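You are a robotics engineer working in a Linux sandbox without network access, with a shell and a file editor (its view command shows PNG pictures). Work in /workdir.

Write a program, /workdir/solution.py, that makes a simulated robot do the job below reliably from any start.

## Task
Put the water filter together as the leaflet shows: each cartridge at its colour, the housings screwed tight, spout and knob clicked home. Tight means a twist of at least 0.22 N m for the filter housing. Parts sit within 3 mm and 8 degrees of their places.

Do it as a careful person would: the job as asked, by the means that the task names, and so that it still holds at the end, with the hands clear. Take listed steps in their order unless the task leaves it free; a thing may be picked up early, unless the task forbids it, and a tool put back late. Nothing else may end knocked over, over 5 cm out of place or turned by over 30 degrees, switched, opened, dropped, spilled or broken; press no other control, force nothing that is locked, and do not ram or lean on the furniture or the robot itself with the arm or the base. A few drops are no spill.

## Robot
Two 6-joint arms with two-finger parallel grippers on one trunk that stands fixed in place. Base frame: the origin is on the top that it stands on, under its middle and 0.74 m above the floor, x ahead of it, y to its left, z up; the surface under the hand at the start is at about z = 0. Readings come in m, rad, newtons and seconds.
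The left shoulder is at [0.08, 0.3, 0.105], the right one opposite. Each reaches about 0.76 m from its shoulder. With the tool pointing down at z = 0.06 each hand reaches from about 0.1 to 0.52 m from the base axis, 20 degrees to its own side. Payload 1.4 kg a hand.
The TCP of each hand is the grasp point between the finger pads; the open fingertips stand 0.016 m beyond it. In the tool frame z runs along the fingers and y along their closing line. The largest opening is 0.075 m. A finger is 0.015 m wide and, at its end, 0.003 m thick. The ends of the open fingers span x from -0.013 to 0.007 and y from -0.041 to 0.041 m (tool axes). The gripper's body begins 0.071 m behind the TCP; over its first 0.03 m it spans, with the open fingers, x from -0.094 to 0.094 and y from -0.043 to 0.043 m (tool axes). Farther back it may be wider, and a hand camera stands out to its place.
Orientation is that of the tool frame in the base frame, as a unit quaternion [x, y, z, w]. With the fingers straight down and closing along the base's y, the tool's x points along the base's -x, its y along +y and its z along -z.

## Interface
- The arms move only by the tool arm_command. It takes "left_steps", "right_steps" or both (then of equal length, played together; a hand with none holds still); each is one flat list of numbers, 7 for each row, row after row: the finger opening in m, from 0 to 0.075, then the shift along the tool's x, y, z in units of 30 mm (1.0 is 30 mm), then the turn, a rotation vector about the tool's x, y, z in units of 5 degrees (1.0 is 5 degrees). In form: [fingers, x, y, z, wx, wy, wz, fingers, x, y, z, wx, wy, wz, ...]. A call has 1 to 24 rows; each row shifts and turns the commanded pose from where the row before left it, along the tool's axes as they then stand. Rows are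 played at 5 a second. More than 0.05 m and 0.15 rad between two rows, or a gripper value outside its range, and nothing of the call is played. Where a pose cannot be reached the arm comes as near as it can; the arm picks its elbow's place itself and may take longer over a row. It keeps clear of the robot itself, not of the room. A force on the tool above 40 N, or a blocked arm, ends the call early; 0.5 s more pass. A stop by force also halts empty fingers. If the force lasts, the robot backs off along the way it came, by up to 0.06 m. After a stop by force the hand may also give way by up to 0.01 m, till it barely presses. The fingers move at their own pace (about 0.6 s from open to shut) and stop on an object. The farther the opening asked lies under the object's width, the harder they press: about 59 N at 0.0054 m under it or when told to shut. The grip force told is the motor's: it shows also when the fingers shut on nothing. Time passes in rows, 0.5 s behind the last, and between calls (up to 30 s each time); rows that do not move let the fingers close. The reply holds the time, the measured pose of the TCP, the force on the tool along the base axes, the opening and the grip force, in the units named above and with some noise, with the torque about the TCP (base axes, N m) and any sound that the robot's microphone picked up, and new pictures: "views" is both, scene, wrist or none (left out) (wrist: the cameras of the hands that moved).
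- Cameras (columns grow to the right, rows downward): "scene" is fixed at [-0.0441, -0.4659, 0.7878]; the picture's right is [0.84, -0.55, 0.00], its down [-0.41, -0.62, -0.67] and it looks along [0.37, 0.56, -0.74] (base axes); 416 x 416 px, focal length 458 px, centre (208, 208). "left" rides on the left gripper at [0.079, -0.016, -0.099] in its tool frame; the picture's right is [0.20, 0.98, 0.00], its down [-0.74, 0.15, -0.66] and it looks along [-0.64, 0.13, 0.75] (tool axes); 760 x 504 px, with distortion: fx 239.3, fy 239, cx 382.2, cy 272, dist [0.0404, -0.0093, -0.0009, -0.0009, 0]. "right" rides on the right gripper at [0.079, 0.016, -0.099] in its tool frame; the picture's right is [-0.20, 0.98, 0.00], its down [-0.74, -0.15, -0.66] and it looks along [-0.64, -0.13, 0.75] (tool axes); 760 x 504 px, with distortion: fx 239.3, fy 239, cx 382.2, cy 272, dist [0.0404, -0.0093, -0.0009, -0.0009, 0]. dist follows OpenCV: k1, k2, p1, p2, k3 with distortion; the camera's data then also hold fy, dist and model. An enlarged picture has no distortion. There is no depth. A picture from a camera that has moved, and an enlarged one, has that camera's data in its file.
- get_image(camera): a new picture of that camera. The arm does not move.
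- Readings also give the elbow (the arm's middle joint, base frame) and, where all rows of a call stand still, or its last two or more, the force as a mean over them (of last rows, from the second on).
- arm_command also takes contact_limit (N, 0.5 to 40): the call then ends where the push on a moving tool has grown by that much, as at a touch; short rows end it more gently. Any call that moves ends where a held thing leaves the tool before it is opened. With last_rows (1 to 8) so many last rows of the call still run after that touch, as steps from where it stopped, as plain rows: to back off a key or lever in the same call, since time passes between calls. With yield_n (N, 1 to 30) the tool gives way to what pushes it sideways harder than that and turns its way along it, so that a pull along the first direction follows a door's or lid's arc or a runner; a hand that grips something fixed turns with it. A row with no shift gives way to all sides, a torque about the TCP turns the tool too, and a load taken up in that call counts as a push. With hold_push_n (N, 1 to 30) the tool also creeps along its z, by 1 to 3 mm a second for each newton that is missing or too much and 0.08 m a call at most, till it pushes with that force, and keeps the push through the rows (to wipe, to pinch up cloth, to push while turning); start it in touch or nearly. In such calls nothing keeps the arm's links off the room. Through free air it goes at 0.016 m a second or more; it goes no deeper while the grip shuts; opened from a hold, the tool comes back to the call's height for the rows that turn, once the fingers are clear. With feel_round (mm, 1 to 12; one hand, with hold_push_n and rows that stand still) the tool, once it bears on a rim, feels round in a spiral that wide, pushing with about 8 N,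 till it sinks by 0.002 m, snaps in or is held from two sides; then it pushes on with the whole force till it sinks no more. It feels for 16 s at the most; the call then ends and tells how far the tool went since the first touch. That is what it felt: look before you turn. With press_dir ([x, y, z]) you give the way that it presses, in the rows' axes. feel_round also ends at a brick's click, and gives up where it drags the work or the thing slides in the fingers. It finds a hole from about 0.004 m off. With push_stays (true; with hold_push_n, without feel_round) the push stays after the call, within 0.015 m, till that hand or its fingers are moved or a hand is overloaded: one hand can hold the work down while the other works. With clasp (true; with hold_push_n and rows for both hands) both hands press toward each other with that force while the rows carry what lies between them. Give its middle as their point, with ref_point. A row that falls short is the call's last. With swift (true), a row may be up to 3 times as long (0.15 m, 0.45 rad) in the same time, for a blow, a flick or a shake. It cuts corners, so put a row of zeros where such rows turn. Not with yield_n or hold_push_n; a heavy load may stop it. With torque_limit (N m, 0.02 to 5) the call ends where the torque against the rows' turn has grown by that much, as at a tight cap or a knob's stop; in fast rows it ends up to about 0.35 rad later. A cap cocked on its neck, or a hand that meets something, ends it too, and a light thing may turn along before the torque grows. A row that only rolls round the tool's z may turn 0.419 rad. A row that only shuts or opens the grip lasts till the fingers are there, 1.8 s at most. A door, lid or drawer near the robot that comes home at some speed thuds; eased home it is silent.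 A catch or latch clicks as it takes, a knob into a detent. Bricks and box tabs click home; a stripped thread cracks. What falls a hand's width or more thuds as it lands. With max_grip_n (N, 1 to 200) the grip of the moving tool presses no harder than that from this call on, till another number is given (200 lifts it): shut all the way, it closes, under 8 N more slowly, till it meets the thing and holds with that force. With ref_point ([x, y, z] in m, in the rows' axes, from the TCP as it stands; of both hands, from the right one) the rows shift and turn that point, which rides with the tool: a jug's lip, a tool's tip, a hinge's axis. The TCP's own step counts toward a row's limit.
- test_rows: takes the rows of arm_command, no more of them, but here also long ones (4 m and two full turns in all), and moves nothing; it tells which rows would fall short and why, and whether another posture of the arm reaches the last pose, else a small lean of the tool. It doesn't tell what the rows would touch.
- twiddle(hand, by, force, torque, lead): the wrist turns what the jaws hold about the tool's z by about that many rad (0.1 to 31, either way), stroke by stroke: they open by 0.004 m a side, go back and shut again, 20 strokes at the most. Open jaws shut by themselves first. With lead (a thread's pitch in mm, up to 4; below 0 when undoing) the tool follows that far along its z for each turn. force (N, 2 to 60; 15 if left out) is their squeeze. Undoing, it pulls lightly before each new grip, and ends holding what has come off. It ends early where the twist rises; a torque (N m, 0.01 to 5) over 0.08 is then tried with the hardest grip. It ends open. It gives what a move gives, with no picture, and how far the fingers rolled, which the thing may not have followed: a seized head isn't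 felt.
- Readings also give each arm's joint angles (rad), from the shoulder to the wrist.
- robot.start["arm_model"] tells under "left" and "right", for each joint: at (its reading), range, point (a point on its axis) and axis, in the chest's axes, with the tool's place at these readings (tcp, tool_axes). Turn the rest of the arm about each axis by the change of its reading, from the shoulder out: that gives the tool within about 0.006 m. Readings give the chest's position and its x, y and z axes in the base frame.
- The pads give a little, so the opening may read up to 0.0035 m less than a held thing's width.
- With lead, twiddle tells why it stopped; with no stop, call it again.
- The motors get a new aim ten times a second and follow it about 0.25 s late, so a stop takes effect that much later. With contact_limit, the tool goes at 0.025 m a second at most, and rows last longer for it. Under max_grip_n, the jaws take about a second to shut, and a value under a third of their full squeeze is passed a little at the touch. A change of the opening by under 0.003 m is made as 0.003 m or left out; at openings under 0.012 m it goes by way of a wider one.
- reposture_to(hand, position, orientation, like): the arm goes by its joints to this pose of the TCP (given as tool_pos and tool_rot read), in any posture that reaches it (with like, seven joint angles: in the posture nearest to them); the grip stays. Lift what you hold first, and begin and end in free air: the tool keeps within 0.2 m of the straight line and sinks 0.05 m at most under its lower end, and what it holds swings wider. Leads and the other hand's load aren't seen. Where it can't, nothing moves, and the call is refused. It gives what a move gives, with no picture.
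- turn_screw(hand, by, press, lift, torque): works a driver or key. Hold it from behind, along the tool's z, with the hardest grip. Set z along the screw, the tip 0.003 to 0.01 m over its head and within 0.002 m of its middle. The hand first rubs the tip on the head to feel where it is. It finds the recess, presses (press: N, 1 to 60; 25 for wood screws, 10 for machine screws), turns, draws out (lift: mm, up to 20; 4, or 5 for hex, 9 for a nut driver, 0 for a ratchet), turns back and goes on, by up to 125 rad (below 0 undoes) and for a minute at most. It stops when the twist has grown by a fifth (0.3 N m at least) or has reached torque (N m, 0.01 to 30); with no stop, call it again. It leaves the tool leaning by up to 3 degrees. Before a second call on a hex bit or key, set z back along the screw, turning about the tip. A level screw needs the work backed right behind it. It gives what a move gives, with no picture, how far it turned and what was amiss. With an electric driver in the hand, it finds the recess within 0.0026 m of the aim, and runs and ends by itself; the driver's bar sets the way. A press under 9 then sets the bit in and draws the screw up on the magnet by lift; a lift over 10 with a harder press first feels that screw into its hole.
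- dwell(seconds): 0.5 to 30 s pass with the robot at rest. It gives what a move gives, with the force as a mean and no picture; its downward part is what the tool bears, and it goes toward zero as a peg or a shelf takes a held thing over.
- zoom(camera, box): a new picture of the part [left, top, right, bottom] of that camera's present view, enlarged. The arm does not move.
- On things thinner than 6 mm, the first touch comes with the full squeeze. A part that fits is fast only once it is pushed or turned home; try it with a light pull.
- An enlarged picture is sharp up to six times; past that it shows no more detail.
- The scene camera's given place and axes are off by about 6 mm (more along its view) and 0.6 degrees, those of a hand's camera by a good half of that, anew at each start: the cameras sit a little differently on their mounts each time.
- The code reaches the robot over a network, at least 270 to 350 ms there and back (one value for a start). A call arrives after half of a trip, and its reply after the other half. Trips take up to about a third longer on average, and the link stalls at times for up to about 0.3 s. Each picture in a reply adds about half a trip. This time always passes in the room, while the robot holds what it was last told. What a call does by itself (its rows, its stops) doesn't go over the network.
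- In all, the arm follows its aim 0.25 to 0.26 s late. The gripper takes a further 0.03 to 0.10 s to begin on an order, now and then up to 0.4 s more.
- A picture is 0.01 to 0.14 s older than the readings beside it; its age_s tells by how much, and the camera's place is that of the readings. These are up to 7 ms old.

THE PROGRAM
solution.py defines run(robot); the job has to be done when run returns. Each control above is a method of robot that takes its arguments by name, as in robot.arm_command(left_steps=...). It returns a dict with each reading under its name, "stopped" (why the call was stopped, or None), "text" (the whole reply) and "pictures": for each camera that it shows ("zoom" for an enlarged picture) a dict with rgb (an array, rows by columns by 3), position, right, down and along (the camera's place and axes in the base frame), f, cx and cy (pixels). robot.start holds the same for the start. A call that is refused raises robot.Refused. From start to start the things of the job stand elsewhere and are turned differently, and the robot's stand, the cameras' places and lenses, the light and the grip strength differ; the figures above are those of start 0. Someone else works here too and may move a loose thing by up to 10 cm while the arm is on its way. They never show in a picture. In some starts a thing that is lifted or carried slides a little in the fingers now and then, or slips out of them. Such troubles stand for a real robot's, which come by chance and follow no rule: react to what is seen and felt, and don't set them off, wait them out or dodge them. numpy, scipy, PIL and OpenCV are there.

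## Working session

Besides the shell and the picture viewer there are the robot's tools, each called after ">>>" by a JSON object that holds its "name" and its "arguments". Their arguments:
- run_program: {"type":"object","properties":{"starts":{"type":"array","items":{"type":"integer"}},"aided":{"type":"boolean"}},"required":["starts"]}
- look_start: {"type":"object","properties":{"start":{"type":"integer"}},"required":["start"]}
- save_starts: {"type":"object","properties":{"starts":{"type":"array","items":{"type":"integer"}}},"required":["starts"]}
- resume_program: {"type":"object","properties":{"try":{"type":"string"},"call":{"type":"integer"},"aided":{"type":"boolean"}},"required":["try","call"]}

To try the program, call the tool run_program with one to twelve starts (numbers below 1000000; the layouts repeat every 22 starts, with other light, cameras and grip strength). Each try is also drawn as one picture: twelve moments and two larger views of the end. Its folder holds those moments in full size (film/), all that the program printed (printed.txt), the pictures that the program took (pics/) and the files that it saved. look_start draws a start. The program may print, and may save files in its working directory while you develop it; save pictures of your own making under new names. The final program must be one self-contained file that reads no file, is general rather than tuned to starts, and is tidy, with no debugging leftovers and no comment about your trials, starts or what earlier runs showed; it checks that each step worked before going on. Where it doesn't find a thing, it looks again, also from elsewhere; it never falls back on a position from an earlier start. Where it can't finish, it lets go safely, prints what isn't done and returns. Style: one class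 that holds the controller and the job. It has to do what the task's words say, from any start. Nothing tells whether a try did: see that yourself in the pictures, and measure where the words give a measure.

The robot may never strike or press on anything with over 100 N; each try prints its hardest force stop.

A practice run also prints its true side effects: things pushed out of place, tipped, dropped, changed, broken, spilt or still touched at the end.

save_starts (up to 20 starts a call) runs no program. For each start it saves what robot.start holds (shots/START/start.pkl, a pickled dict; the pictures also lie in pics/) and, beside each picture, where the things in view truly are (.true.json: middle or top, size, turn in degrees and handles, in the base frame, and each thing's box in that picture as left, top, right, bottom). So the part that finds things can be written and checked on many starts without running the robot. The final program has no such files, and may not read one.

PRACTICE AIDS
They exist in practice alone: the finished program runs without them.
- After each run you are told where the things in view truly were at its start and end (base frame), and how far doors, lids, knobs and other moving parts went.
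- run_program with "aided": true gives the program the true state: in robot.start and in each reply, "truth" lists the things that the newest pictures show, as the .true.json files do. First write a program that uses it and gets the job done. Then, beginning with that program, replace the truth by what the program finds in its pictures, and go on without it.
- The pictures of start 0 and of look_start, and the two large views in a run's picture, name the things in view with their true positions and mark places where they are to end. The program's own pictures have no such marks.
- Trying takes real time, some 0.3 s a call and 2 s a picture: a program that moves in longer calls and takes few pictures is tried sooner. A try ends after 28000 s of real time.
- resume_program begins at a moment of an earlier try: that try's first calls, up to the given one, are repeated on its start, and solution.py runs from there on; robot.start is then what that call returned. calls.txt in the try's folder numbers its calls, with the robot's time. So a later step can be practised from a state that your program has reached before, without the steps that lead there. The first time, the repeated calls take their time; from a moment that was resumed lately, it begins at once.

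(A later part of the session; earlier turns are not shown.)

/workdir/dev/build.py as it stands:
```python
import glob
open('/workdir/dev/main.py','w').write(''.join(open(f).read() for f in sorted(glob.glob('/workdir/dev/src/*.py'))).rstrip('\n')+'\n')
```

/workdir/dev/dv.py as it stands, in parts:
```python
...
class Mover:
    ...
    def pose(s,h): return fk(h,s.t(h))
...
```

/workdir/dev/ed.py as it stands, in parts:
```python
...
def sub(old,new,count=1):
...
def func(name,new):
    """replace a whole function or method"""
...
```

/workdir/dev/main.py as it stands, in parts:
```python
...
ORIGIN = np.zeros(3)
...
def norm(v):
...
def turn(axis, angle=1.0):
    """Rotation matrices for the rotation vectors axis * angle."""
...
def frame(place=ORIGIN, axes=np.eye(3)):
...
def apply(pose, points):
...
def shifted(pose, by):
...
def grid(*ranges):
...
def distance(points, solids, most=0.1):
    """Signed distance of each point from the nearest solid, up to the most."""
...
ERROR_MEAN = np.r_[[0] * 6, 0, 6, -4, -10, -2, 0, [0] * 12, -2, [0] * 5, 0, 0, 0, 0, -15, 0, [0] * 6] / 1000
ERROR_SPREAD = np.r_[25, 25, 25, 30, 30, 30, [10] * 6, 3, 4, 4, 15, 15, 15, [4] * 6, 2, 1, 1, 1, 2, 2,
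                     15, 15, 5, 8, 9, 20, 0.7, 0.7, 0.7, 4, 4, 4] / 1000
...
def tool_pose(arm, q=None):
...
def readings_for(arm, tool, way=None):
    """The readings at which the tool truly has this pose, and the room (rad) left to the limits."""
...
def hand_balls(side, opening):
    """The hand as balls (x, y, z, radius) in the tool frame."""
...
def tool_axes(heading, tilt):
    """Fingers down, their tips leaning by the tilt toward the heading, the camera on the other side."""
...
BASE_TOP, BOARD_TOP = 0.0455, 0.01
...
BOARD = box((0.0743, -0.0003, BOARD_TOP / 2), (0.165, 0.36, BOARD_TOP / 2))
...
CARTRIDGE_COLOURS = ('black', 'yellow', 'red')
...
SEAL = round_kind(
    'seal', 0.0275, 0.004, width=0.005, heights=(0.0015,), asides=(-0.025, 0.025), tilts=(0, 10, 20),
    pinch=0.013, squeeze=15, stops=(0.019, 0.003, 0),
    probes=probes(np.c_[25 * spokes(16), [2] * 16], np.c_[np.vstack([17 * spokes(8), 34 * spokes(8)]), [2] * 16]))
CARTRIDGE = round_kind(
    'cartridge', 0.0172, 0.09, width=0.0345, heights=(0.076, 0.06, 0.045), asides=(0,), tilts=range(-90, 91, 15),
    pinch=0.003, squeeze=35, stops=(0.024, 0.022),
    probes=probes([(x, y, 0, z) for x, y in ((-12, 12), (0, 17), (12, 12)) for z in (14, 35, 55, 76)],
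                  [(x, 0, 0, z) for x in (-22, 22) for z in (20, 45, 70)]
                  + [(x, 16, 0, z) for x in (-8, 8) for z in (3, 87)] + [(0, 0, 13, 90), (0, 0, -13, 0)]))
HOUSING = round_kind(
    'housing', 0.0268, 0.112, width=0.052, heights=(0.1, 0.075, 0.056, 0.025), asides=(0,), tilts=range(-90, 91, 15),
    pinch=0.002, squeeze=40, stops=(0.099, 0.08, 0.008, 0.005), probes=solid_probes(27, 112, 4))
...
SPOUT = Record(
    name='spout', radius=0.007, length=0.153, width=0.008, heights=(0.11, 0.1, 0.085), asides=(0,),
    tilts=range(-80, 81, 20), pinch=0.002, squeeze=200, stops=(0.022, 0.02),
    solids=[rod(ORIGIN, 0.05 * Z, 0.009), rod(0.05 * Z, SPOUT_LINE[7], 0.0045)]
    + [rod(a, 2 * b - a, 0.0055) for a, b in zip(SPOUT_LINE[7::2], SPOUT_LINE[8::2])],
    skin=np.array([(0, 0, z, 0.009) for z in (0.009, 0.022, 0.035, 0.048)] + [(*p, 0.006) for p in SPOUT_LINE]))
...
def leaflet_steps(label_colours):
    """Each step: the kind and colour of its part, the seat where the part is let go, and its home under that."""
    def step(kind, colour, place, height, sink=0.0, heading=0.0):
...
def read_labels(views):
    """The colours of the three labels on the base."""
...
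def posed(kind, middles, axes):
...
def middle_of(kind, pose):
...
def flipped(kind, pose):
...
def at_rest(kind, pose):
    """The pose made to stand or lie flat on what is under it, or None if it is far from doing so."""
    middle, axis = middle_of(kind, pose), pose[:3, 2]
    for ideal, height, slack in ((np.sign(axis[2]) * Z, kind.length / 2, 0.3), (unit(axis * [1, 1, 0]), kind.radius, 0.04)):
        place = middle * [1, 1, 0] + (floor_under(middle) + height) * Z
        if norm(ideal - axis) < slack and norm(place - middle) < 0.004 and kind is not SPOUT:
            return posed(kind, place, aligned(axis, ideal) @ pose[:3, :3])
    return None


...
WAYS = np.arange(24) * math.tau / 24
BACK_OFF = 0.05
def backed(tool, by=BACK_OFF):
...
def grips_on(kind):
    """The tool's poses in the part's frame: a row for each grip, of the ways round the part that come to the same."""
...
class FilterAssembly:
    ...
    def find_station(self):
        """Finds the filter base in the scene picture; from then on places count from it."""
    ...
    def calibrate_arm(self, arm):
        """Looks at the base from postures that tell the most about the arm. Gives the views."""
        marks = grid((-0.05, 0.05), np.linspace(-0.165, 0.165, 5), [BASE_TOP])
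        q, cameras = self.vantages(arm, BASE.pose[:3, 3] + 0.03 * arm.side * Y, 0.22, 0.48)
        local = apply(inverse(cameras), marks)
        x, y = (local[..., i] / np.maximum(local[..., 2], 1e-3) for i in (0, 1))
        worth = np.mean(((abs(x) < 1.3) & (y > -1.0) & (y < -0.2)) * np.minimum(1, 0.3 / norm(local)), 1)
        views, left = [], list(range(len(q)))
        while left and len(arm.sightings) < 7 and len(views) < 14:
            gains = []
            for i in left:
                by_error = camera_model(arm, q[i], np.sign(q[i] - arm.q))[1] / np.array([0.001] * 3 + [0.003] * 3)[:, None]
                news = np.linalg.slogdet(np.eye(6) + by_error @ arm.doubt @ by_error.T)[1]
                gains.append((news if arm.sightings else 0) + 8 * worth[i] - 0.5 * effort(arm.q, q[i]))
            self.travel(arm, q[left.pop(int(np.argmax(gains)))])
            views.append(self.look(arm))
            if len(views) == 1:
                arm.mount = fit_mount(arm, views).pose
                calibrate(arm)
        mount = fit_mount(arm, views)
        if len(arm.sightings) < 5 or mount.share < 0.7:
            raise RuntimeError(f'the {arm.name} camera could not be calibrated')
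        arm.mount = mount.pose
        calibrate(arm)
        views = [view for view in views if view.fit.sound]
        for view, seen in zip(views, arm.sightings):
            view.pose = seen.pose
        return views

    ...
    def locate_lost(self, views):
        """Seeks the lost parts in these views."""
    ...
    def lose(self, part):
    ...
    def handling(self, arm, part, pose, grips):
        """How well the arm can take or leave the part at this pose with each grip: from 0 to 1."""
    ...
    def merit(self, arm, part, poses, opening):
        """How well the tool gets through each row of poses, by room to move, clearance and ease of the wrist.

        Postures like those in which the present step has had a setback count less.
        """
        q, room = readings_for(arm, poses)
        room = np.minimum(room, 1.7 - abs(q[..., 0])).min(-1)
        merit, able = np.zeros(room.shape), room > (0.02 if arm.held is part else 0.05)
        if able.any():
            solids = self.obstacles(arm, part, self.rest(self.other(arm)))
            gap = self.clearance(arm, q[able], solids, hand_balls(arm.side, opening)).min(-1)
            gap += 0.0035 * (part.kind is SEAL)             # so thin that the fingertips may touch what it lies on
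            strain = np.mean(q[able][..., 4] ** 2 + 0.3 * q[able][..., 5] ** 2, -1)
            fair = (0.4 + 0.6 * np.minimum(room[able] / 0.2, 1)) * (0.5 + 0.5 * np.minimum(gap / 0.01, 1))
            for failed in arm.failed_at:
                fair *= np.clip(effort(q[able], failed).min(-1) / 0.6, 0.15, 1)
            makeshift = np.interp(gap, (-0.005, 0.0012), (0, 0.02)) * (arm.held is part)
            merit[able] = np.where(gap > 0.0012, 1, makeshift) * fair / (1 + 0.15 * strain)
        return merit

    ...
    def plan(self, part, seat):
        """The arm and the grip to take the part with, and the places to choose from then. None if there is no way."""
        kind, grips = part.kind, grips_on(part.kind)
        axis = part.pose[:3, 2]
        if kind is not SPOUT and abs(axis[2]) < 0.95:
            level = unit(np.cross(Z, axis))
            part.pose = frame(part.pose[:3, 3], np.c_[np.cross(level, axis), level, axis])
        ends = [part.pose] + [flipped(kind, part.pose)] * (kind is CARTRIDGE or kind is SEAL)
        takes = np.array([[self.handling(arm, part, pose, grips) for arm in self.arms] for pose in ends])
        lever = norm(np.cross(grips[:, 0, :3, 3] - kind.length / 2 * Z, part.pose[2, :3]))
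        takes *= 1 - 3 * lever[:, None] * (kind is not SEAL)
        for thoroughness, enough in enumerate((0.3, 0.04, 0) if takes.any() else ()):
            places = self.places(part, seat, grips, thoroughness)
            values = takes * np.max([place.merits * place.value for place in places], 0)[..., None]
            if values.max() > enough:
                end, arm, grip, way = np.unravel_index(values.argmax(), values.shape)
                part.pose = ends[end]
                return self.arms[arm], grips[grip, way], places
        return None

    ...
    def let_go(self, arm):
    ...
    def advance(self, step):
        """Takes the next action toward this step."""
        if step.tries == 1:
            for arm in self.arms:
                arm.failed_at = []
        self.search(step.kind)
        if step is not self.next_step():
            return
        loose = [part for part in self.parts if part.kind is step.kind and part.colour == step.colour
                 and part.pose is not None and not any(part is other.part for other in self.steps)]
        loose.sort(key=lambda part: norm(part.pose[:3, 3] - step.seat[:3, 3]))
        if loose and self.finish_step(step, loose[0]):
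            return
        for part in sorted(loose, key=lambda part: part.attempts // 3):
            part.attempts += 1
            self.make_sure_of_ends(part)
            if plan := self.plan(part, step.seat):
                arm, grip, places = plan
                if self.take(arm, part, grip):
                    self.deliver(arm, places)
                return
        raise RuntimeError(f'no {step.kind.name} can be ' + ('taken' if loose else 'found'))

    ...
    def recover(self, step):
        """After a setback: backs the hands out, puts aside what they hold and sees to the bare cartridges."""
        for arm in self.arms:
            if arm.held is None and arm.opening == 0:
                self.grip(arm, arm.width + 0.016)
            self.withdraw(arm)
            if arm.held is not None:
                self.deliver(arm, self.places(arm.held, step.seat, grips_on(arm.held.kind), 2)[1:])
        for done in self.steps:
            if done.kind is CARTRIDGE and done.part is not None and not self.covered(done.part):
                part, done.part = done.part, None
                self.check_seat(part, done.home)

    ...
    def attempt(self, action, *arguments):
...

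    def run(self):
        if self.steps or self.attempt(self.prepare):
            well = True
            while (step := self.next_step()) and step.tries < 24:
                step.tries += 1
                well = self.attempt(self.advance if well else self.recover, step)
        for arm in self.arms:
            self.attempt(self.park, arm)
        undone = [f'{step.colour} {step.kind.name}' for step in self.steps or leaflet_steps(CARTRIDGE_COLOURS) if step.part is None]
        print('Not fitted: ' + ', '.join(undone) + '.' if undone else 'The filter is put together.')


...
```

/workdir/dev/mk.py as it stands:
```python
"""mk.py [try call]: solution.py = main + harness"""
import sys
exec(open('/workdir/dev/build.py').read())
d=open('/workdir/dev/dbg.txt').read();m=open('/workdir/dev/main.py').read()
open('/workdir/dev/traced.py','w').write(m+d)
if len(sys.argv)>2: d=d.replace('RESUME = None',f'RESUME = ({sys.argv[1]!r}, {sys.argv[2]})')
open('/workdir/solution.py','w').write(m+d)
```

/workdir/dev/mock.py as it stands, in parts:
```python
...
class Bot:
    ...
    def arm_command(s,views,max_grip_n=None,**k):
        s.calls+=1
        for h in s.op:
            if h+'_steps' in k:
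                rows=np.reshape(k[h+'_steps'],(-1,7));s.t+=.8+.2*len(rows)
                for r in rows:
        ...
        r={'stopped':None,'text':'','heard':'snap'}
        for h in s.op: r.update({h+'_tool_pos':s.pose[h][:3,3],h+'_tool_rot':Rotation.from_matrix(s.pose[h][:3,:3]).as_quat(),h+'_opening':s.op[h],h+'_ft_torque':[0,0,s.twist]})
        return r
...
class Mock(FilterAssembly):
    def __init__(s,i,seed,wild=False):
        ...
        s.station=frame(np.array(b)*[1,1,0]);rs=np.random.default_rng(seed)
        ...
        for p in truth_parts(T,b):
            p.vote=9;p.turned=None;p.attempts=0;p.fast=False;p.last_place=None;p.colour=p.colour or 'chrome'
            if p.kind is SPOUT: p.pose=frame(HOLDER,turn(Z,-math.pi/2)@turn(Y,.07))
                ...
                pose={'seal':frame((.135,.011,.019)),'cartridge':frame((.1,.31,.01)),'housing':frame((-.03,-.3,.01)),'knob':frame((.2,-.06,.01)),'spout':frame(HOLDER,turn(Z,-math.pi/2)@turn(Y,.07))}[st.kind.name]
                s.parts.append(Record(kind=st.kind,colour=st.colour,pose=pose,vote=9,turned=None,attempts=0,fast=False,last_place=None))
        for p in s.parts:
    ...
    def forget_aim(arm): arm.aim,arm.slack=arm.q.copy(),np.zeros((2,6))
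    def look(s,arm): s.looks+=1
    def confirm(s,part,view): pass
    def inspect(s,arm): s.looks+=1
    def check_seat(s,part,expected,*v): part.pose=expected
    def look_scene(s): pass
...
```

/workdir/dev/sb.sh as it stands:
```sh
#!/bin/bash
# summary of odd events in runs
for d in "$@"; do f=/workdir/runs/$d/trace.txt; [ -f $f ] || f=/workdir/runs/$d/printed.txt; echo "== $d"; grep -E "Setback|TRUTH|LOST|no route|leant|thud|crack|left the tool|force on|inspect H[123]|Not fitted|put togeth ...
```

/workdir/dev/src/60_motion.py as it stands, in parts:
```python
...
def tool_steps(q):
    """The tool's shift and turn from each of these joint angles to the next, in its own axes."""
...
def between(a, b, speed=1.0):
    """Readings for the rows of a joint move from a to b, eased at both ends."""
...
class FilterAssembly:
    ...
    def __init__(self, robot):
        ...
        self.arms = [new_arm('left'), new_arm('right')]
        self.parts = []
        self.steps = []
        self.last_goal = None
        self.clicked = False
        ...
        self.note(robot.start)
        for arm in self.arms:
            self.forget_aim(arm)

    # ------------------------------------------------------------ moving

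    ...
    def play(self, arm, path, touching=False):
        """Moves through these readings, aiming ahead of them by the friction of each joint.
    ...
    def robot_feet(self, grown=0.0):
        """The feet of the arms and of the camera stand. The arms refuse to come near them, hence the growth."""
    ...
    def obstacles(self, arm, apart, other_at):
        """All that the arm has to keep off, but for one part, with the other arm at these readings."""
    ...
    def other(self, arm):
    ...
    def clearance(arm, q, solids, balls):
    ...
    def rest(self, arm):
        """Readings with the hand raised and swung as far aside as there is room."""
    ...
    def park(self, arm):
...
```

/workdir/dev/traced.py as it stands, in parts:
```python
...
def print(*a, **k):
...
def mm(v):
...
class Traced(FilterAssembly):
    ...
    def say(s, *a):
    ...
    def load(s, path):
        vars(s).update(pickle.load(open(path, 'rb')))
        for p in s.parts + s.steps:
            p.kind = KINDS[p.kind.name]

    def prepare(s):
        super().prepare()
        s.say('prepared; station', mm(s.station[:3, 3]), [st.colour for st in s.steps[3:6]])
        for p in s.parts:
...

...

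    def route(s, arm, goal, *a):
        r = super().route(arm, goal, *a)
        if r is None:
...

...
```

```bash
cd /workdir/dev; cat > e.py <<'EOF'
from ed import *
sub("norm(place - middle) < 0.004 and kind is not SPOUT","norm(place - middle) < 0.006 and kind is not SPOUT")
sub('''        kind, grips = part.kind, grips_on(part.kind)
        axis = part.pose[:3, 2]
''','''        kind, grips, resting = part.kind, grips_on(part.kind), at_rest(part.kind, part.pose)
        part.pose = part.pose if resting is None else resting
        axis = part.pose[:3, 2]
''')
func('prepare','''
    def open_up(self):
        """Finds the base and raises the arms. If they hid the base, it is sought again."""
        found = self.find_station()
        for arm in self.arms:
            self.play(arm, between(arm.q, arm.q + [0, -0.3, 0, -0.1, 0, 0], 0.7))
            self.play(arm, between(arm.q, self.rest(arm) * [found, 1, 1, 1, 1, 1]))
        if not (found or self.find_station()):
            raise RuntimeError('the filter base is not in sight')

    def prepare(self):
        """Calibrates both arms, reads the labels and finds the parts."""
        views = []
        for arm in self.arms:
            self.park(self.other(arm))
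            views += self.calibrate_arm(arm)
        self.park(self.arms[1])
        self.steps = leaflet_steps(read_labels(views))
        self.locate_lost(views + [self.look_scene()])
''')
sub('''        self.parts = []
        self.steps = []
''','''        self.steps = leaflet_steps(CARTRIDGE_COLOURS)
        self.parts = [Record(kind=step.kind, colour=step.colour, pose=None, last_place=None, vote=0, fast=False,
                             turned=None, attempts=0) for step in self.steps[::-1]]
''')
sub('''        marks = grid((-0.05, 0.05), np.linspace(-0.165, 0.165, 5), [BASE_TOP])
''','''        arm.sightings, arm.errors, arm.doubt = [], ERROR_MEAN, np.diag(ERROR_SPREAD ** 2)
        marks = grid((-0.05, 0.05), np.linspace(-0.165, 0.165, 5), [BASE_TOP])
''')
sub('''    def run(self):
        if self.steps or self.attempt(self.prepare):
''','''    def leave(self, arm):
        """Lowers whatever the hand still holds till it bears, lets it go and takes the hand away."""
        while arm.held is not None:
            tool = tool_pose(arm)
            self.attempt(self.straight, arm, shifted(tool, -0.015 * Z), 0.004, True)
            if arm.held is not None and tool_pose(arm)[2, 3] > tool[2, 3] - 0.008:
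                self.let_go(arm)
        self.park(arm)

    def run(self):
        if self.attempt(self.open_up) and any(self.attempt(self.prepare) for _ in range(3)):
''')
sub('''        for arm in self.arms:
            self.attempt(self.park, arm)
        undone = [f'{step.colour} {step.kind.name}' for step in self.steps or leaflet_steps(CARTRIDGE_COLOURS) if step.part is None]
''','''            if step is not None:
                self.attempt(self.recover, step)
        for arm in self.arms:
            self.attempt(self.leave, arm)
        undone = [f'{step.colour} {step.kind.name}' for step in self.steps if step.part is None]
''')
d=open('dbg.txt').read()
d=d.replace('''    def prepare(s):
        super().prepare()
''','''    loaded = False

    def open_up(s):
        if not s.loaded:
            super().open_up()

    def prepare(s):
        if s.loaded:
            return
        super().prepare()
''').replace('''        vars(s).update(pickle.load(open(path, 'rb')))
''','''        vars(s).update(pickle.load(open(path, 'rb')), loaded=True)
''').replace('''    def route(s, arm, goal, *a):
''','''    def play(s, arm, path, touching=False):
        s.depth = getattr(s, 'depth', 0) + 1
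        if s.depth > 1:
            s.say('  RESYNC', arm.name, mm(tool_steps(np.array([arm.q, path[-1]]))[0]), s.reply[arm.name + '_force'])
        try:
            return super().play(arm, path, touching)
        finally:
            s.depth -= 1

    def route(s, arm, goal, *a):
''')
open('dbg.txt','w').write(d)
m=open('mock.py').read()
m=m.replace("    def look(s,arm): s.looks+=1\n","    def look(s,arm): s.looks+=1\n    def open_up(s): pass\n    def prepare(s): pass\n").replace("h+'_ft_torque':[0,0,s.twist]","h+'_ft_torque':[0,0,s.twist],h+'_force':[0,0,0]")
open('mock.py','w').write(m)
EOF
python e.py; sed -i 's/Setback|TRUTH/Setback|RESYNC|TRUTH/' sb.sh; (python mock.py 3 10 11 12 13 > m_a.txt 2>&1 &); python mock.py 3 14 15 16 17 > m_b.txt 2>&1; sleep 15; cat m_a.txt m_b.txt
```

```text
The filter is put together.
10 25s sim 890 calls 353 looks 76 seL0 seL0 seL10 caL15 caL15 caL15 hoL30 [l12x105] hoL30 [l12x120] ho_L75 > hoR45 [l18x105] knL-15 spR40
The filter is put together.
11 39s sim 932 calls 362 looks 79 seL0 seL0 seL0 caL15 caL15 caL15 ho_R-90 >lay hoL30 [l12x105] ho_R60 [l12x120] ho_L-45 > hoL30 [l12x120] knL0 spR40
Setback: no cartridge can be taken.
Setback: no cartridge can be taken.
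Setback: no cartridge can be taken.
Setback: no cartridge can be taken.
Setback: no cartridge can be taken.
Setback: no cartridge can be taken.
Setback: no cartridge can be taken.
Setback: no cartridge can be taken.
Setback: no cartridge can be taken.
Setback: no cartridge can be taken.
Setback: no cartridge can be taken.
Setback: no cartridge can be taken.
Not fitted: yellow cartridge, black cartridge, red cartridge, blue housing, blue housing, blue housing, teal knob, chrome spout.
12 9s sim 146 calls 57 looks 21 seL0 seL0 seL0
The filter is put together.
13 30s sim 907 calls 357 looks 79 seL0 seL0 seL10 caL15 caL15 ca_L60 > caL15 ho_L-45 > hoL30 [l12x105] ho_R60 [l12x105] ho_R60 [l25x120] knR30 spR40
The filter is put together.
14 51s sim 937 calls 368 looks 82 seL0 seL10 seL10 caL15 caL15 caL15 ho_R90 >lay ho_L-60 > hoL30 [l12x120] hoL45 [l18x120] ho_L-45 > hoL30 [l18x105] knR30 spR40 !0.5
The filter is put together.
15 30s sim 901 calls 358 looks 79 seL0 seL0 seL10 caR45 caL15 ca_L75 > caL15 hoL30 [l12x105] hoR30 [l12x105] ho_L-45 > hoL30 [l18x120] knR30 spR20
The filter is put together.
16 30s sim 928 calls 369 looks 79 seL0 seL0 seL0 caL15 caL15 caL15 hoL45 [l12x105] ho_R-60 > hoL45 [l12x105] ho_L-45 > hoL30 [l12x105] knL0 spR40
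The filter is put together.
17 23s sim 928 calls 363 looks 79 seL0 seL0 seL0 caL15 caL15 caL15 ho_R-45 > hoL30 [l12x105] hoL30 [l12x120] ho_R75 > hoL30 [l12x120] knL0 spR40
```

```bash
cd /workdir/dev; cat > y1.py <<'EOF'
from mock import *
j=Mock(12,312)
for p in j.parts: print(p.kind.name,p.colour,mm(middle_of(p.kind,p.pose)),p.pose[:3,2].round(2))
print('feet',[mm(a.foot[:3,3]) for a in j.arms])
part=[p for p in j.parts if p.colour=='yellow'][0];grips=grips_on(CARTRIDGE);arm=j.arms[0]
for pose in (part.pose,flipped(CARTRIDGE,part.pose)):
    tools=pose@grips
    poses=np.stack([shifted(tools, share * .03 * Z) for share in (0, 0.35, 1)]+[backed(tools, by) for by in (0.018, BACK_OFF)], -3)
    q,room=readings_for(arm,poses);room=np.minimum(room,1.7-abs(q[...,0])).min(-1);able=room>0.05
    print(able.sum())
    if able.any():
        gap=j.clearance(arm,q[able],j.obstacles(arm,part,j.rest(j.arms[1])),hand_balls(1,.0505)).min(-1);print(np.sort(mm(gap))[::-1][:10])
    print(j.handling(arm,part,pose,grips).max())
print(j.plan(part,j.steps[3].seat))
EOF
python y1.py
```

```text
seal black [135. 195.  21.] [0. 0. 1.]
cartridge yellow [-136.   191.    17.2] [-0.81  0.59  0.  ]
seal black [135. 103.  21.] [0. 0. 1.]
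cartridge black [ 87. 277.  55.] [0. 0. 1.]
seal black [135.  11.  21.] [0. 0. 1.]
housing blue [ -48.  -213.    36.8] [1.   0.03 0.  ]
housing blue [-101.  -303.    26.8] [0.54 0.84 0.  ]
housing blue [  76.  -261.    36.8] [0.9  0.43 0.  ]
spout chrome [ 150.  -165.4   86.3] [ 0.   -0.07  1.  ]
knob teal [175. -54.  21.] [0. 0. 1.]
cartridge red [100. 310.  55.] [0. 0. 1.]
feet [array([-220.,  155.,    0.]), array([-220., -445.,    0.])]
46
[ -6.1  -8.2  -8.2  -8.4  -9.1  -9.1  -9.1  -9.3 -11.7 -12. ]
0.0
103
[-2.7 -3.8 -4.6 -4.6 -6.1 -8.2 -8.2 -8.2 -8.4 -8.7]
0.0
None
```

```bash
cd /workdir/dev; cat > y2.py <<'EOF'
from mock import *
j=Mock(12,312);arm=j.arms[0]
for kind in (CARTRIDGE,HOUSING):
  part=[p for p in j.parts if p.kind is kind][0];j.parts=[part]+[p for p in j.parts if p.kind is HOUSING and kind is CARTRIDGE];grips=grips_on(kind)
  print(kind.name,'best gap by direction 0..165; foot-relative place')
  for dx,dy in ((.085,0),(.085,.04),(.1,0),(.1,.05),(.07,.09),(.12,0),(.12,.06),(.14,0),(.14,.05)):
    row=[]
    for a in np.radians(np.arange(0,360 if kind is HOUSING else 180,15*(1+(kind is HOUSING)))):
        m=arm.foot[:3,3]+[dx,dy,kind.radius];p0=posed(kind,m,turn(Z,a)@turn(Y,math.pi/2));best=-99
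        if distance(apply(p0,kind.skin[:,:3]),j.robot_feet()).min()<0: row.append('  x');continue
        for pose in [p0]+[flipped(kind,p0)]*(kind is CARTRIDGE):
            tools=pose@grips
            poses=np.stack([shifted(tools, share * .03 * Z) for share in (0, 0.35, 1)]+[backed(tools, by) for by in (0.018, BACK_OFF)], -3)
            q,room=readings_for(arm,poses);room=np.minimum(room,1.7-abs(q[...,0])).min(-1);able=room>0.05
            if able.any(): best=max(best,1000*j.clearance(arm,q[able],j.obstacles(arm,part,j.rest(j.arms[1])),hand_balls(1,kind.width+.016)).min(-1).max())
        row.append(f'{best:3.0f}')
    print(dx,dy,' '.join(row))
EOF
python y2.py; python - <<'EOF'
import json,glob
for i in range(20):
    T={}
    for c in('scene','left','right'):
        for t in json.load(open(f'/workdir/shots/{i}/pics/000_{c}.true.json'))['things']: T[t['name'],tuple(t['centre'])]=t
    print(i,[(t['name'][:6],t['centre'][:2],t.get('tilt'),t['yaw']) for t in T.values() if ('cartridge' in t['name'] or t['name']=='filter housing') and ((t['centre'][0]-.06)**2+(abs(t['centre'][1])-.3)**2)<.16**2])
EOF
```

```text
cartridge best gap by direction 0..165; foot-relative place
0.085 0   x   x   x   x   2   2  -3  -3  -3   x   x   x
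0.085 0.04   x   x   x   x   x   4   3  -3  -3  -3  -3  -3
0.1 0  -9  -7  -3   1   0  -2  -0  -3  -3  -3  -8  -9
0.1 0.05  -3  -4  -3  -2   0   1   1   1  -2   2  -3  -3
0.07 0.09   x   x   x   2   3   3   1  -3  -3   2   4   x
0.12 0  -9  -5  -3  -3  -3  -3  -3  -4  -3  -3  -8  -8
0.12 0.06  -3  -3  -3  -3  -2  -3  -3  -3  -2   3   4  -3
0.14 0  -9  -4  -2  -3  -3  -3  -3  -3  -4  -4  -5  -8
0.14 0.05  -4  -4  -4  -3  -3  -3  -3  -3  -3  -3  -2  -3
housing best gap by direction 0..165; foot-relative place
0.085 0   x   x   x  -4   x   x   x   x   x  -4   x   x
0.085 0.04   x   x   x   4  -5  -3   x   x   x   4  -4   3
0.1 0   x   x   3  -1  -5   x   x   x   3  -2  -4   x
0.1 0.05   x   2   3   3   0   2   x  -4   3   3  -1   3
0.07 0.09   x   x   5  12  -4   4   x   x  -4  -1  -4   4
0.12 0  -5   0   3   3  -1  -4  -9   0  -0   2  -1  -4
0.12 0.06   2   3   4   4   3   3  -4  -4   3   4   3   5
0.14 0  -5   3   2   3  -1  -1  -8   5  -2   3   1  -4
0.14 0.05  -2   3   3   4   3   3  -2   3   3   4   3   3
0 []
1 [('filter', [0.217, -0.306], 91, 172.0)]
2 [('sedime', [0.154, 0.349], 0, 50.0), ('filter', [0.195, -0.25], 90, 127.0)]
3 []
4 []
5 []
6 [('sedime', [0.216, 0.265], 0, -149.0)]
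7 []
8 [('sedime', [0.216, 0.329], 0, 89.0)]
9 []
10 [('sedime', [0.194, 0.387], 0, 92.0)]
11 [('filter', [0.129, -0.195], 90, -179.0)]
12 [('sedime', [0.144, 0.336], 90, 94.0)]
13 [('cerami', [0.116, 0.424], 90, -102.0), ('filter', [0.2, -0.255], 90, 56.0)]
14 [('filter', [0.169, -0.255], 98, -130.0)]
15 [('sedime', [0.173, 0.278], 0, -78.0), ('filter', [0.189, -0.312], 89, -176.0)]
16 []
17 []
18 []
19 [('sedime', [0.202, 0.246], 0, 82.0), ('cerami', [0.208, 0.36], 0, 4.0)]
```

```bash
cd /workdir/dev; cat > y2.py <<'EOF'
from mock import *
j=Mock(12,312);arm=j.arms[0]
import main
for kind in (CARTRIDGE,HOUSING):
  part=[p for p in j.parts if p.kind is kind][0];j.parts=[part]+[p for p in j.parts if p.kind is HOUSING and kind is CARTRIDGE];G=[grips_on(kind)]
  kind.pinch=.011;kind.heights=(0.083,0.065,0.045) if kind is CARTRIDGE else (.104,.075,.056,.03,.008);G.append(grips_on(kind))
  print(kind.name,'best gap by direction 0..165; foot-relative place')
  for dx,dy in ((.085,0),(.085,.04),(.1,0),(.1,.05),(.07,.09),(.12,0),(.12,.06),(.14,0),(.14,.05)):
   rows=[]
   for grips in G:
    row=[]
    for a in np.radians(np.arange(0,360 if kind is HOUSING else 180,15*(1+(kind is HOUSING)))):
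        m=arm.foot[:3,3]+[dx,dy,kind.radius];p0=posed(kind,m,turn(Z,a)@turn(Y,math.pi/2));best=-99
        if distance(apply(p0,kind.skin[:,:3]),[BOARD]).min()<0: p0=shifted(p0,.01*Z)
        if distance(apply(p0,kind.skin[:,:3]),j.robot_feet()).min()<0: row.append('  x');continue
        for pose in [p0]+[flipped(kind,p0)]*(kind is CARTRIDGE):
            tools=pose@grips
            poses=np.stack([shifted(tools, share * .03 * Z) for share in (0, 0.35, 1)]+[backed(tools, by) for by in (0.018, BACK_OFF)], -3)
            q,room=readings_for(arm,poses);room=np.minimum(room,1.7-abs(q[...,0])).min(-1);able=room>0.05
            if able.any(): best=max(best,1000*j.clearance(arm,q[able],j.obstacles(arm,part,j.rest(j.arms[1])),hand_balls(1,kind.width+.016)).min(-1).max())
        row.append(f'{best:3.0f}')
    rows.append(' '.join(row))
   print(f'{dx:.3f} {dy:.2f}',' | '.join(rows))
EOF
python y2.py
```

```text
cartridge best gap by direction 0..165; foot-relative place
0.085 0.00   x   x   x   x   2   2  -3  -3  -3   x   x   x |   x   x   x   x   7   6   3   3   0   x   x   x
0.085 0.04   x   x   x   x   x   4   3  -3  -3  -3   6   2 |   x   x   x   x   x  10   5   1   0   1   9   9
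0.100 0.00  -4   2   7   5   6  -2  -0  -3   1   1   2  -2 |  -2   4  12  10  12   2   2  -1   5   3   7   0
0.100 0.05   2   3   3   4   7   1   1   1   7   4   7   5 |   8   5   8  10  11   3   2   5   9   8  10   9
0.070 0.09   x   x   x   2   3   3   1  -3  -3   2   4   x |   x   x   x   5   7  11   6   1   3   5   8   x
0.120 0.00  -4   1   4   4   7   7   7   4   4   2   2  -2 |  -2   6   8   7  10  14  13   7   7   5   6   0
0.120 0.06   3   3   3   6   7   7   7   7   4   8   7   7 |  11  11  11  11  13  14  15  12  12  14  12  15
0.140 0.00  -5   1   4   4   4   4   7   4   4   3  -0  -3 |  -2   8   6   6   6  12  13  12   6   5   6  -1
0.140 0.05   3   3   4   4   4   7   7   7   4   5   4   5 |   6  11  12  12  12  12  14  14  12  12  12  14
housing best gap by direction 0..165; foot-relative place
0.085 0.00   x   x   x  -4   x   x   x   x   x  -4   x   x |   x   x   x   0   x   x   x   x   x   0   x   x
0.085 0.04   x   x   x   4  -5   4   x   x   x   4  -4   8 |   x   x   x   9  -0   9   x   x   x   9  -0  11
0.100 0.00   x   x  13  -1   3   x   x   x  11  -2   1   x |   x   x  17   4   3   x   x   x  16   1   6   x
0.100 0.05   x   5  12   3   2   4   x  -4   6   3   2   9 |   x  11  21  12   5  12   x   4  13  12   2  13
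0.070 0.09   x   x   5  12  -4   4   x   x  -4  -1  -4   4 |   x   x  11  16  -2   8   x   x   4  16  -2  11
0.120 0.00  -4   2   6  12   3   4  -7   4   3   6   3   5 |   3   5   8  20   2   4  -3  11   8  12   5   4
0.120 0.06   6  12  13  14  10  12   6   4  13  14   7  12 |  14  21  22  22  12  13  14  12  22  22  12  16
0.140 0.00  -3   5   3  13   4   3  -4   6   4  12   4   2 |   3   6   8  21  11   5  -1   9   8  18   9   5
0.140 0.05   4  13  13  14  13  13   2  11  13  14  13  13 |  10  22  22  22  19  14   7  22  22  22  21  16
```

```bash
cd /workdir/dev; cat > e.py <<'EOF'
from ed import *
func('grips_on','''
def grips_on(part):
    """The tool's poses in the part's frame: a row for each grip, of the ways round the part that come to the same.

    A part that lies awkwardly may also be taken with the very fingertips, and near its ends.
    """
    kind, tools = part.kind, []
    spare = [(max(kind.pinch, 0.011), kind.heights + (0.007, kind.length - 0.007) * (kind in (CARTRIDGE, HOUSING)))]
    for pinch, heights in [(kind.pinch, kind.heights)] + spare * part.awkward:
        height, aside, tilt = grid(heights, kind.asides, np.radians(kind.tilts)).T
        tools.append(frame(np.c_[0 * aside, aside, height], tool_axes(0, tilt)) @ frame((-0.001, 0, -pinch)))
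    grips = frame(ORIGIN, turn(Z, WAYS)) @ np.vstack(tools)[:, None]
    grips = grips[:, ::2].reshape(-1, 1, 4, 4) if kind is SPOUT else grips
    if kind is SEAL:
        return grips
    balls = hand_balls(1, kind.width + 0.016)
    gaps = [distance(apply(backed(grips[:, 0], by), balls[:, :3]), kind.solids) - balls[:, 3] for by in (0, 0.02, 0.04)]
    return grips[np.min(gaps, (0, 2)) > 0.004]
''')
sub("(kind in (CARTRIDGE, HOUSING))","(kind is CARTRIDGE or kind is HOUSING)")
sub("grips_on(part.kind), at_rest","grips_on(part), at_rest")
sub("grips_on(arm.held.kind)","grips_on(arm.held)")
sub("room > (0.02 if arm.held is part else 0.05)","room > (0.02 if needs_must else 0.05)")
sub('''        q, room = readings_for(arm, poses)
        room = np.minimum(room, 1.7''','''        needs_must = arm.held is part or part.awkward
        q, room = readings_for(arm, poses)
        room = np.minimum(room, 1.7''')
sub("(0, 0.02)) * (arm.held is part)","(0, 0.005)) * needs_must")
sub("turned=None, attempts=0)","turned=None, attempts=0, awkward=False)")
sub('''        raise RuntimeError(f'no {step.kind.name} can be ' ''' [:-1],'''        for part in loose:
            if part.awkward:
                self.lose(part)
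            part.awkward = True
        raise RuntimeError(f'no {step.kind.name} can be ' ''' [:-1])
m=open('mock.py').read()
m=m.replace("p.attempts=0;","p.attempts=0;p.awkward=False;").replace("attempts=0,fast","attempts=0,awkward=False,fast")
open('mock.py','w').write(m)
EOF
python e.py; grep -n "in (CARTRIDGE" main.py; (python mock.py 3 12 18 19 > m_a.txt 2>&1 &); python mock.py 4 12 11 13 > m_b.txt 2>&1; sleep 15; cat m_a.txt m_b.txt
```

```text
1404:            if part.kind in (CARTRIDGE, HOUSING) and part.pose is not None and not part.fast and not self.covered(part):
Setback: no cartridge can be taken.
The filter is put together.
12 117s sim 1118 calls 426 looks 91 seL0 seL0 seL0 ca_L90 >lay ca_R-45 > caL30 caL15 caL15 ho_R90 >lay ho_L-90 >lay ho_L-45 > hoL30 [l12x105] ho_L-60 > hoL30 [l12x120] ho_R60 [l18x105] knL0 spR40
The filter is put together.
18 45s sim 907 calls 355 looks 79 seL0 seL0 seL0 caL15 caL15 caL15 ho_L-45 > hoL30 [l12x105] hoL30 [l12x120] ho_L-45 > hoL30 [l12x120] knR30 spR40 !0.5
Setback: no cartridge can be taken.
The filter is put together.
12 78s sim 1048 calls 407 looks 88 seL10 seL10 seL10 ca_L60 > caL15 caL15 caL15 ho_L-90 >lay ho_L-45 > hoL30 [l18x105] ho_R-45 > hoL45 [l12x120] ho_L-45 > hoL30 [l18x105] knL0 spR40
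The filter is put together.
11 35s sim 927 calls 365 looks 79 seL0 seL0 seL0 caL15 caL15 caL15 ho_L-60 > hoL30 [l12x105] hoL30 [l12x120] ho_R60 > hoL30 [l18x105] knL0 spR40
The filter is put together.
13 61s sim 932 calls 362 looks 79 seL0 seL10 seL10 caL15 caL15 ca_L60 > caR15 ho_L75 [l18x105] ho_R45 [l18x105] ho_R-90 >lay ho_R45 [l25x120] knR30 spR40 !0.5 !0.1
```

```bash
cd /workdir/dev; cat m_a.txt | tail -2; python mk.py
```

```text
The filter is put together.
18 45s sim 907 calls 355 looks 79 seL0 seL0 seL0 caL15 caL15 caL15 ho_L-45 > hoL30 [l12x105] hoL30 [l12x120] ho_L-45 > hoL30 [l12x120] knR30 spR40 !0.5
```

>>> {"name": "run_program", "arguments": {"starts": [12,14,11,13,2,9], "aided": true}}

```text
start 12: the program ran to its end; ended at 2344 s after 998 calls; force stops 0; side effects: none; picture: runs/036_start12/film.png
truly, at the start (base frame, m): housing seal middle [0.415, 0.34, 0.021], turned -90.0 degrees; sediment cartridge middle [0.144, 0.336, 0.017], turned 94.0 degrees; housing seal middle [0.415, 0.248, 0.021], turned -90.0 degrees; carbon cartridge middle [0.367, 0.422, 0.055], turned 69.0 degrees; housing seal middle [0.415, 0.156, 0.021], turned -90.0 degrees; filter housing middle [0.232, -0.068, 0.037], turned 80.0 degrees; filter housing middle [0.179, -0.158, 0.035], turned -180.0 degrees; filter housing middle [0.356, -0.116, 0.037], turned 102.0 degrees; filter spout middle [0.43, -0.048, 0.087], turned -90.0 degrees; flow knob middle [0.455, 0.091, 0.021], turned 148.0 degrees; grey filter board middle [0.355, 0.145, 0.014], turned -90.0 degrees; water filter base middle [0.28, 0.145, 0.046], turned -90.0 degrees; leaflet middle [0.641, 0.206, 0.133], turned -92.0 degrees
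truly, at the end (base frame, m): housing seal middle [0.279, 0.102, 0.048], turned 130.0 degrees; sediment cartridge middle [0.279, 0.266, 0.107], turned 60.0 degrees; carbon cartridge middle [0.279, 0.183, 0.107], turned -127.0 degrees; housing seal middle [0.28, 0.183, 0.048], turned -63.0 degrees; ceramic cartridge middle [0.279, 0.102, 0.107], turned 47.0 degrees; filter housing middle [0.28, 0.265, 0.106], turned -149.0 degrees; filter housing middle [0.28, 0.183, 0.106], turned -83.0 degrees; filter housing middle [0.279, 0.101, 0.106], turned 38.0 degrees; flow knob middle [0.253, 0.031, 0.06], turned 120.0 degrees
The filter is put together.

start 14: the program ran to its end; ended at 2008 s after 905 calls; force stops 0; side effects: none; picture: runs/036_start14/film.png
truly, at the start (base frame, m): housing seal middle [0.415, 0.24, 0.021], turned -90.0 degrees; sediment cartridge middle [0.27, 0.265, 0.055], turned 117.0 degrees; housing seal middle [0.415, 0.148, 0.021], turned -90.0 degrees; carbon cartridge middle [0.378, 0.321, 0.055], turned 76.0 degrees; housing seal middle [0.415, 0.056, 0.021], turned -90.0 degrees; ceramic cartridge middle [0.226, 0.367, 0.055], turned 85.0 degrees; filter housing middle [0.169, -0.255, 0.034], turned -130.0 degrees; filter housing middle [0.302, -0.195, 0.037], turned 144.0 degrees; filter spout middle [0.43, -0.148, 0.087], turned -90.0 degrees; flow knob middle [0.509, -0.069, 0.021], turned 180.0 degrees; grey filter board middle [0.355, 0.045, 0.014], turned -90.0 degrees; water filter base middle [0.28, 0.045, 0.046], turned -90.0 degrees; leaflet middle [0.638, 0.055, 0.133], turned -90.0 degrees
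truly, at the end (base frame, m): sediment cartridge middle [0.279, 0.166, 0.107], turned 102.0 degrees; carbon cartridge middle [0.279, 0.084, 0.107], turned 31.0 degrees; housing seal middle [0.279, 0.084, 0.048], turned -106.0 degrees; ceramic cartridge middle [0.279, 0.002, 0.107], turned -19.0 degrees; filter housing middle [0.279, 0.166, 0.106], turned -55.0 degrees; filter housing middle [0.279, 0.084, 0.106], turned -107.0 degrees; filter housing middle [0.279, 0.002, 0.106], turned 152.0 degrees; filter spout middle [0.303, -0.121, 0.125], turned -83.0 degrees
The filter is put together.

start 11: the program ran to its end; ended at 1533 s after 634 calls; force stops 0; side effects: none; picture: runs/036_start11/film.png
truly, at the start (base frame, m): housing seal middle [0.415, 0.34, 0.021], turned -90.0 degrees; sediment cartridge middle [0.311, 0.371, 0.055], turned 77.0 degrees; housing seal middle [0.415, 0.248, 0.021], turned -90.0 degrees; carbon cartridge middle [0.343, 0.438, 0.055], turned 135.0 degrees; housing seal middle [0.415, 0.156, 0.021], turned -90.0 degrees; ceramic cartridge middle [0.234, 0.458, 0.055], turned -99.0 degrees; filter housing middle [0.173, -0.116, 0.035], turned -118.0 degrees; filter housing middle [0.129, -0.195, 0.027], turned -179.0 degrees; filter housing middle [0.34, -0.125, 0.066], turned -90.0 degrees; filter spout middle [0.43, -0.048, 0.087], turned -90.0 degrees; flow knob middle [0.377, 0.057, 0.021], turned -107.0 degrees; grey filter board middle [0.355, 0.145, 0.014], turned -90.0 degrees; water filter base middle [0.28, 0.145, 0.046], turned -90.0 degrees; leaflet middle [0.653, 0.121, 0.133], turned -90.0 degrees
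truly, at the end (base frame, m): housing seal middle [0.279, 0.102, 0.048], turned 134.0 degrees; sediment cartridge middle [0.279, 0.265, 0.107], turned 48.0 degrees; housing seal middle [0.279, 0.265, 0.048], turned -16.0 degrees; carbon cartridge middle [0.28, 0.184, 0.107], turned 76.0 degrees; housing seal middle [0.279, 0.183, 0.048], turned -30.0 degrees; ceramic cartridge middle [0.28, 0.102, 0.107], turned 175.0 degrees; filter housing middle [0.28, 0.183, 0.106], turned -83.0 degrees; filter housing middle [0.228, 0.552, 0.056], turned 176.0 degrees; filter housing middle [0.28, 0.265, 0.106], turned -40.0 degrees; filter spout middle [0.43, -0.049, 0.087], turned -90.0 degrees; flow knob middle [0.377, 0.057, 0.021], turned -107.0 degrees
Not fitted: red cartridge, blue housing, teal knob, chrome spout.

start 13: the program ran to its end; ended at 1581 s after 702 calls; force stops 0; side effects: none; picture: runs/036_start13/film.png
truly, at the start (base frame, m): housing seal middle [0.415, 0.29, 0.021], turned -90.0 degrees; sediment cartridge middle [0.265, 0.32, 0.055], turned 105.0 degrees; housing seal middle [0.415, 0.198, 0.021], turned -90.0 degrees; carbon cartridge middle [0.33, 0.37, 0.055], turned -90.0 degrees; housing seal middle [0.415, 0.106, 0.021], turned -90.0 degrees; ceramic cartridge middle [0.116, 0.424, 0.018], turned -102.0 degrees; filter housing middle [0.246, -0.155, 0.037], turned -142.0 degrees; filter housing middle [0.2, -0.255, 0.037], turned 56.0 degrees; filter housing middle [0.356, -0.231, 0.037], turned -82.0 degrees; filter spout middle [0.43, -0.098, 0.087], turned -90.0 degrees; flow knob middle [0.452, 0.045, 0.021], turned 38.0 degrees; grey filter board middle [0.355, 0.095, 0.014], turned -90.0 degrees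; water filter base middle [0.28, 0.095, 0.046], turned -90.0 degrees; leaflet middle [0.649, 0.095, 0.133], turned -90.0 degrees
truly, at the end (base frame, m): housing seal middle [0.279, 0.052, 0.048], turned -47.0 degrees; sediment cartridge middle [0.28, 0.215, 0.107], turned 75.0 degrees; housing seal middle [0.279, 0.216, 0.048], turned -13.0 degrees; carbon cartridge middle [0.28, 0.134, 0.107], turned -136.0 degrees; housing seal middle [0.279, 0.134, 0.048], turned -47.0 degrees; ceramic cartridge middle [0.279, 0.052, 0.107], turned -94.0 degrees; filter housing middle [0.28, 0.215, 0.106], turned -171.0 degrees; filter housing middle [0.28, 0.051, 0.106], turned -156.0 degrees; filter housing middle [0.28, 0.133, 0.106], turned 153.0 degrees; filter spout middle [0.3, -0.072, 0.125], turned -90.0 degrees; flow knob middle [0.254, -0.019, 0.06], turned 67.0 degrees
The filter is put together.

start 2: the program ran to its end; ended at 2768 s after 967 calls; force stops 0; side effects: none; picture: runs/036_start2/film.png
truly, at the start (base frame, m): housing seal middle [0.365, 0.29, 0.021], turned -90.0 degrees; sediment cartridge middle [0.154, 0.349, 0.055], turned 50.0 degrees; housing seal middle [0.365, 0.198, 0.021], turned -90.0 degrees; carbon cartridge middle [0.355, 0.386, 0.055], turned 53.0 degrees; housing seal middle [0.365, 0.106, 0.021], turned -90.0 degrees; ceramic cartridge middle [0.251, 0.442, 0.055], turned -24.0 degrees; filter housing middle [0.167, -0.122, 0.037], turned 122.0 degrees; filter housing middle [0.195, -0.25, 0.037], turned 127.0 degrees; filter housing middle [0.29, -0.175, 0.066], turned -90.0 degrees; filter spout middle [0.38, -0.099, 0.087], turned -90.0 degrees; flow knob middle [0.431, 0.001, 0.021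], turned -86.0 degrees; grey filter board middle [0.305, 0.095, 0.014], turned -90.0 degrees; water filter base middle [0.23, 0.095, 0.046], turned -90.0 degrees; leaflet middle [0.592, 0.075, 0.133], turned -92.0 degrees
truly, at the end (base frame, m): housing seal middle [0.23, 0.052, 0.048], turned -91.0 degrees; sediment cartridge middle [0.228, 0.216, 0.107], turned -28.0 degrees; housing seal middle [0.23, 0.215, 0.048], turned -48.0 degrees; carbon cartridge middle [0.229, 0.134, 0.107], turned -7.0 degrees; housing seal middle [0.23, 0.134, 0.048], turned -63.0 degrees; ceramic cartridge middle [0.229, 0.052, 0.107], turned -110.0 degrees; filter housing middle [0.229, 0.134, 0.106], turned -22.0 degrees; filter housing middle [0.422, -0.659, 0.027], turned 106.0 degrees; filter housing middle [0.229, 0.216, 0.106], turned -54.0 degrees; filter spout middle [0.38, -0.099, 0.087], turned -90.0 degrees
Not fitted: red cartridge, blue housing, teal knob, chrome spout.

start 9: the program ran to its end; ended at 1791 s after 783 calls; force stops 0; side effects: none; picture: runs/036_start9/film.png
truly, at the start (base frame, m): housing seal middle [0.415, 0.34, 0.021], turned -90.0 degrees; sediment cartridge middle [0.275, 0.401, 0.055], turned -128.0 degrees; housing seal middle [0.415, 0.248, 0.021], turned -90.0 degrees; carbon cartridge middle [0.379, 0.46, 0.055], turned 152.0 degrees; housing seal middle [0.415, 0.156, 0.021], turned -90.0 degrees; ceramic cartridge middle [0.291, 0.559, 0.017], turned -179.0 degrees; filter housing middle [0.245, -0.08, 0.066], turned -90.0 degrees; filter housing middle [0.262, -0.18, 0.037], turned -97.0 degrees; filter housing middle [0.386, -0.133, 0.037], turned -14.0 degrees; filter spout middle [0.43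, -0.048, 0.087], turned -90.0 degrees; flow knob middle [0.448, 0.089, 0.021], turned -81.0 degrees; water filter base middle [0.28, 0.145, 0.046], turned -90.0 degrees; grey filter board middle [0.355, 0.145, 0.014], turned -90.0 degrees
truly, at the end (base frame, m): housing seal middle [0.279, 0.102, 0.048], turned 152.0 degrees; sediment cartridge middle [0.28, 0.265, 0.107], turned -172.0 degrees; housing seal middle [0.28, 0.266, 0.048], turned -18.0 degrees; carbon cartridge middle [0.279, 0.183, 0.107], turned 91.0 degrees; housing seal middle [0.28, 0.184, 0.048], turned -31.0 degrees; ceramic cartridge middle [0.279, 0.102, 0.107], turned 119.0 degrees; filter housing middle [0.28, 0.265, 0.106], turned -46.0 degrees; filter housing middle [0.28, 0.183, 0.106], turned -65.0 degrees; filter housing middle [0.279, 0.101, 0.106], turned -108.0 degrees; filter spout middle [0.297, -0.022, 0.125], turned -94.0 degrees; flow knob middle [0.253, 0.031, 0.06], turned -55.0 degrees
The filter is put together.
```

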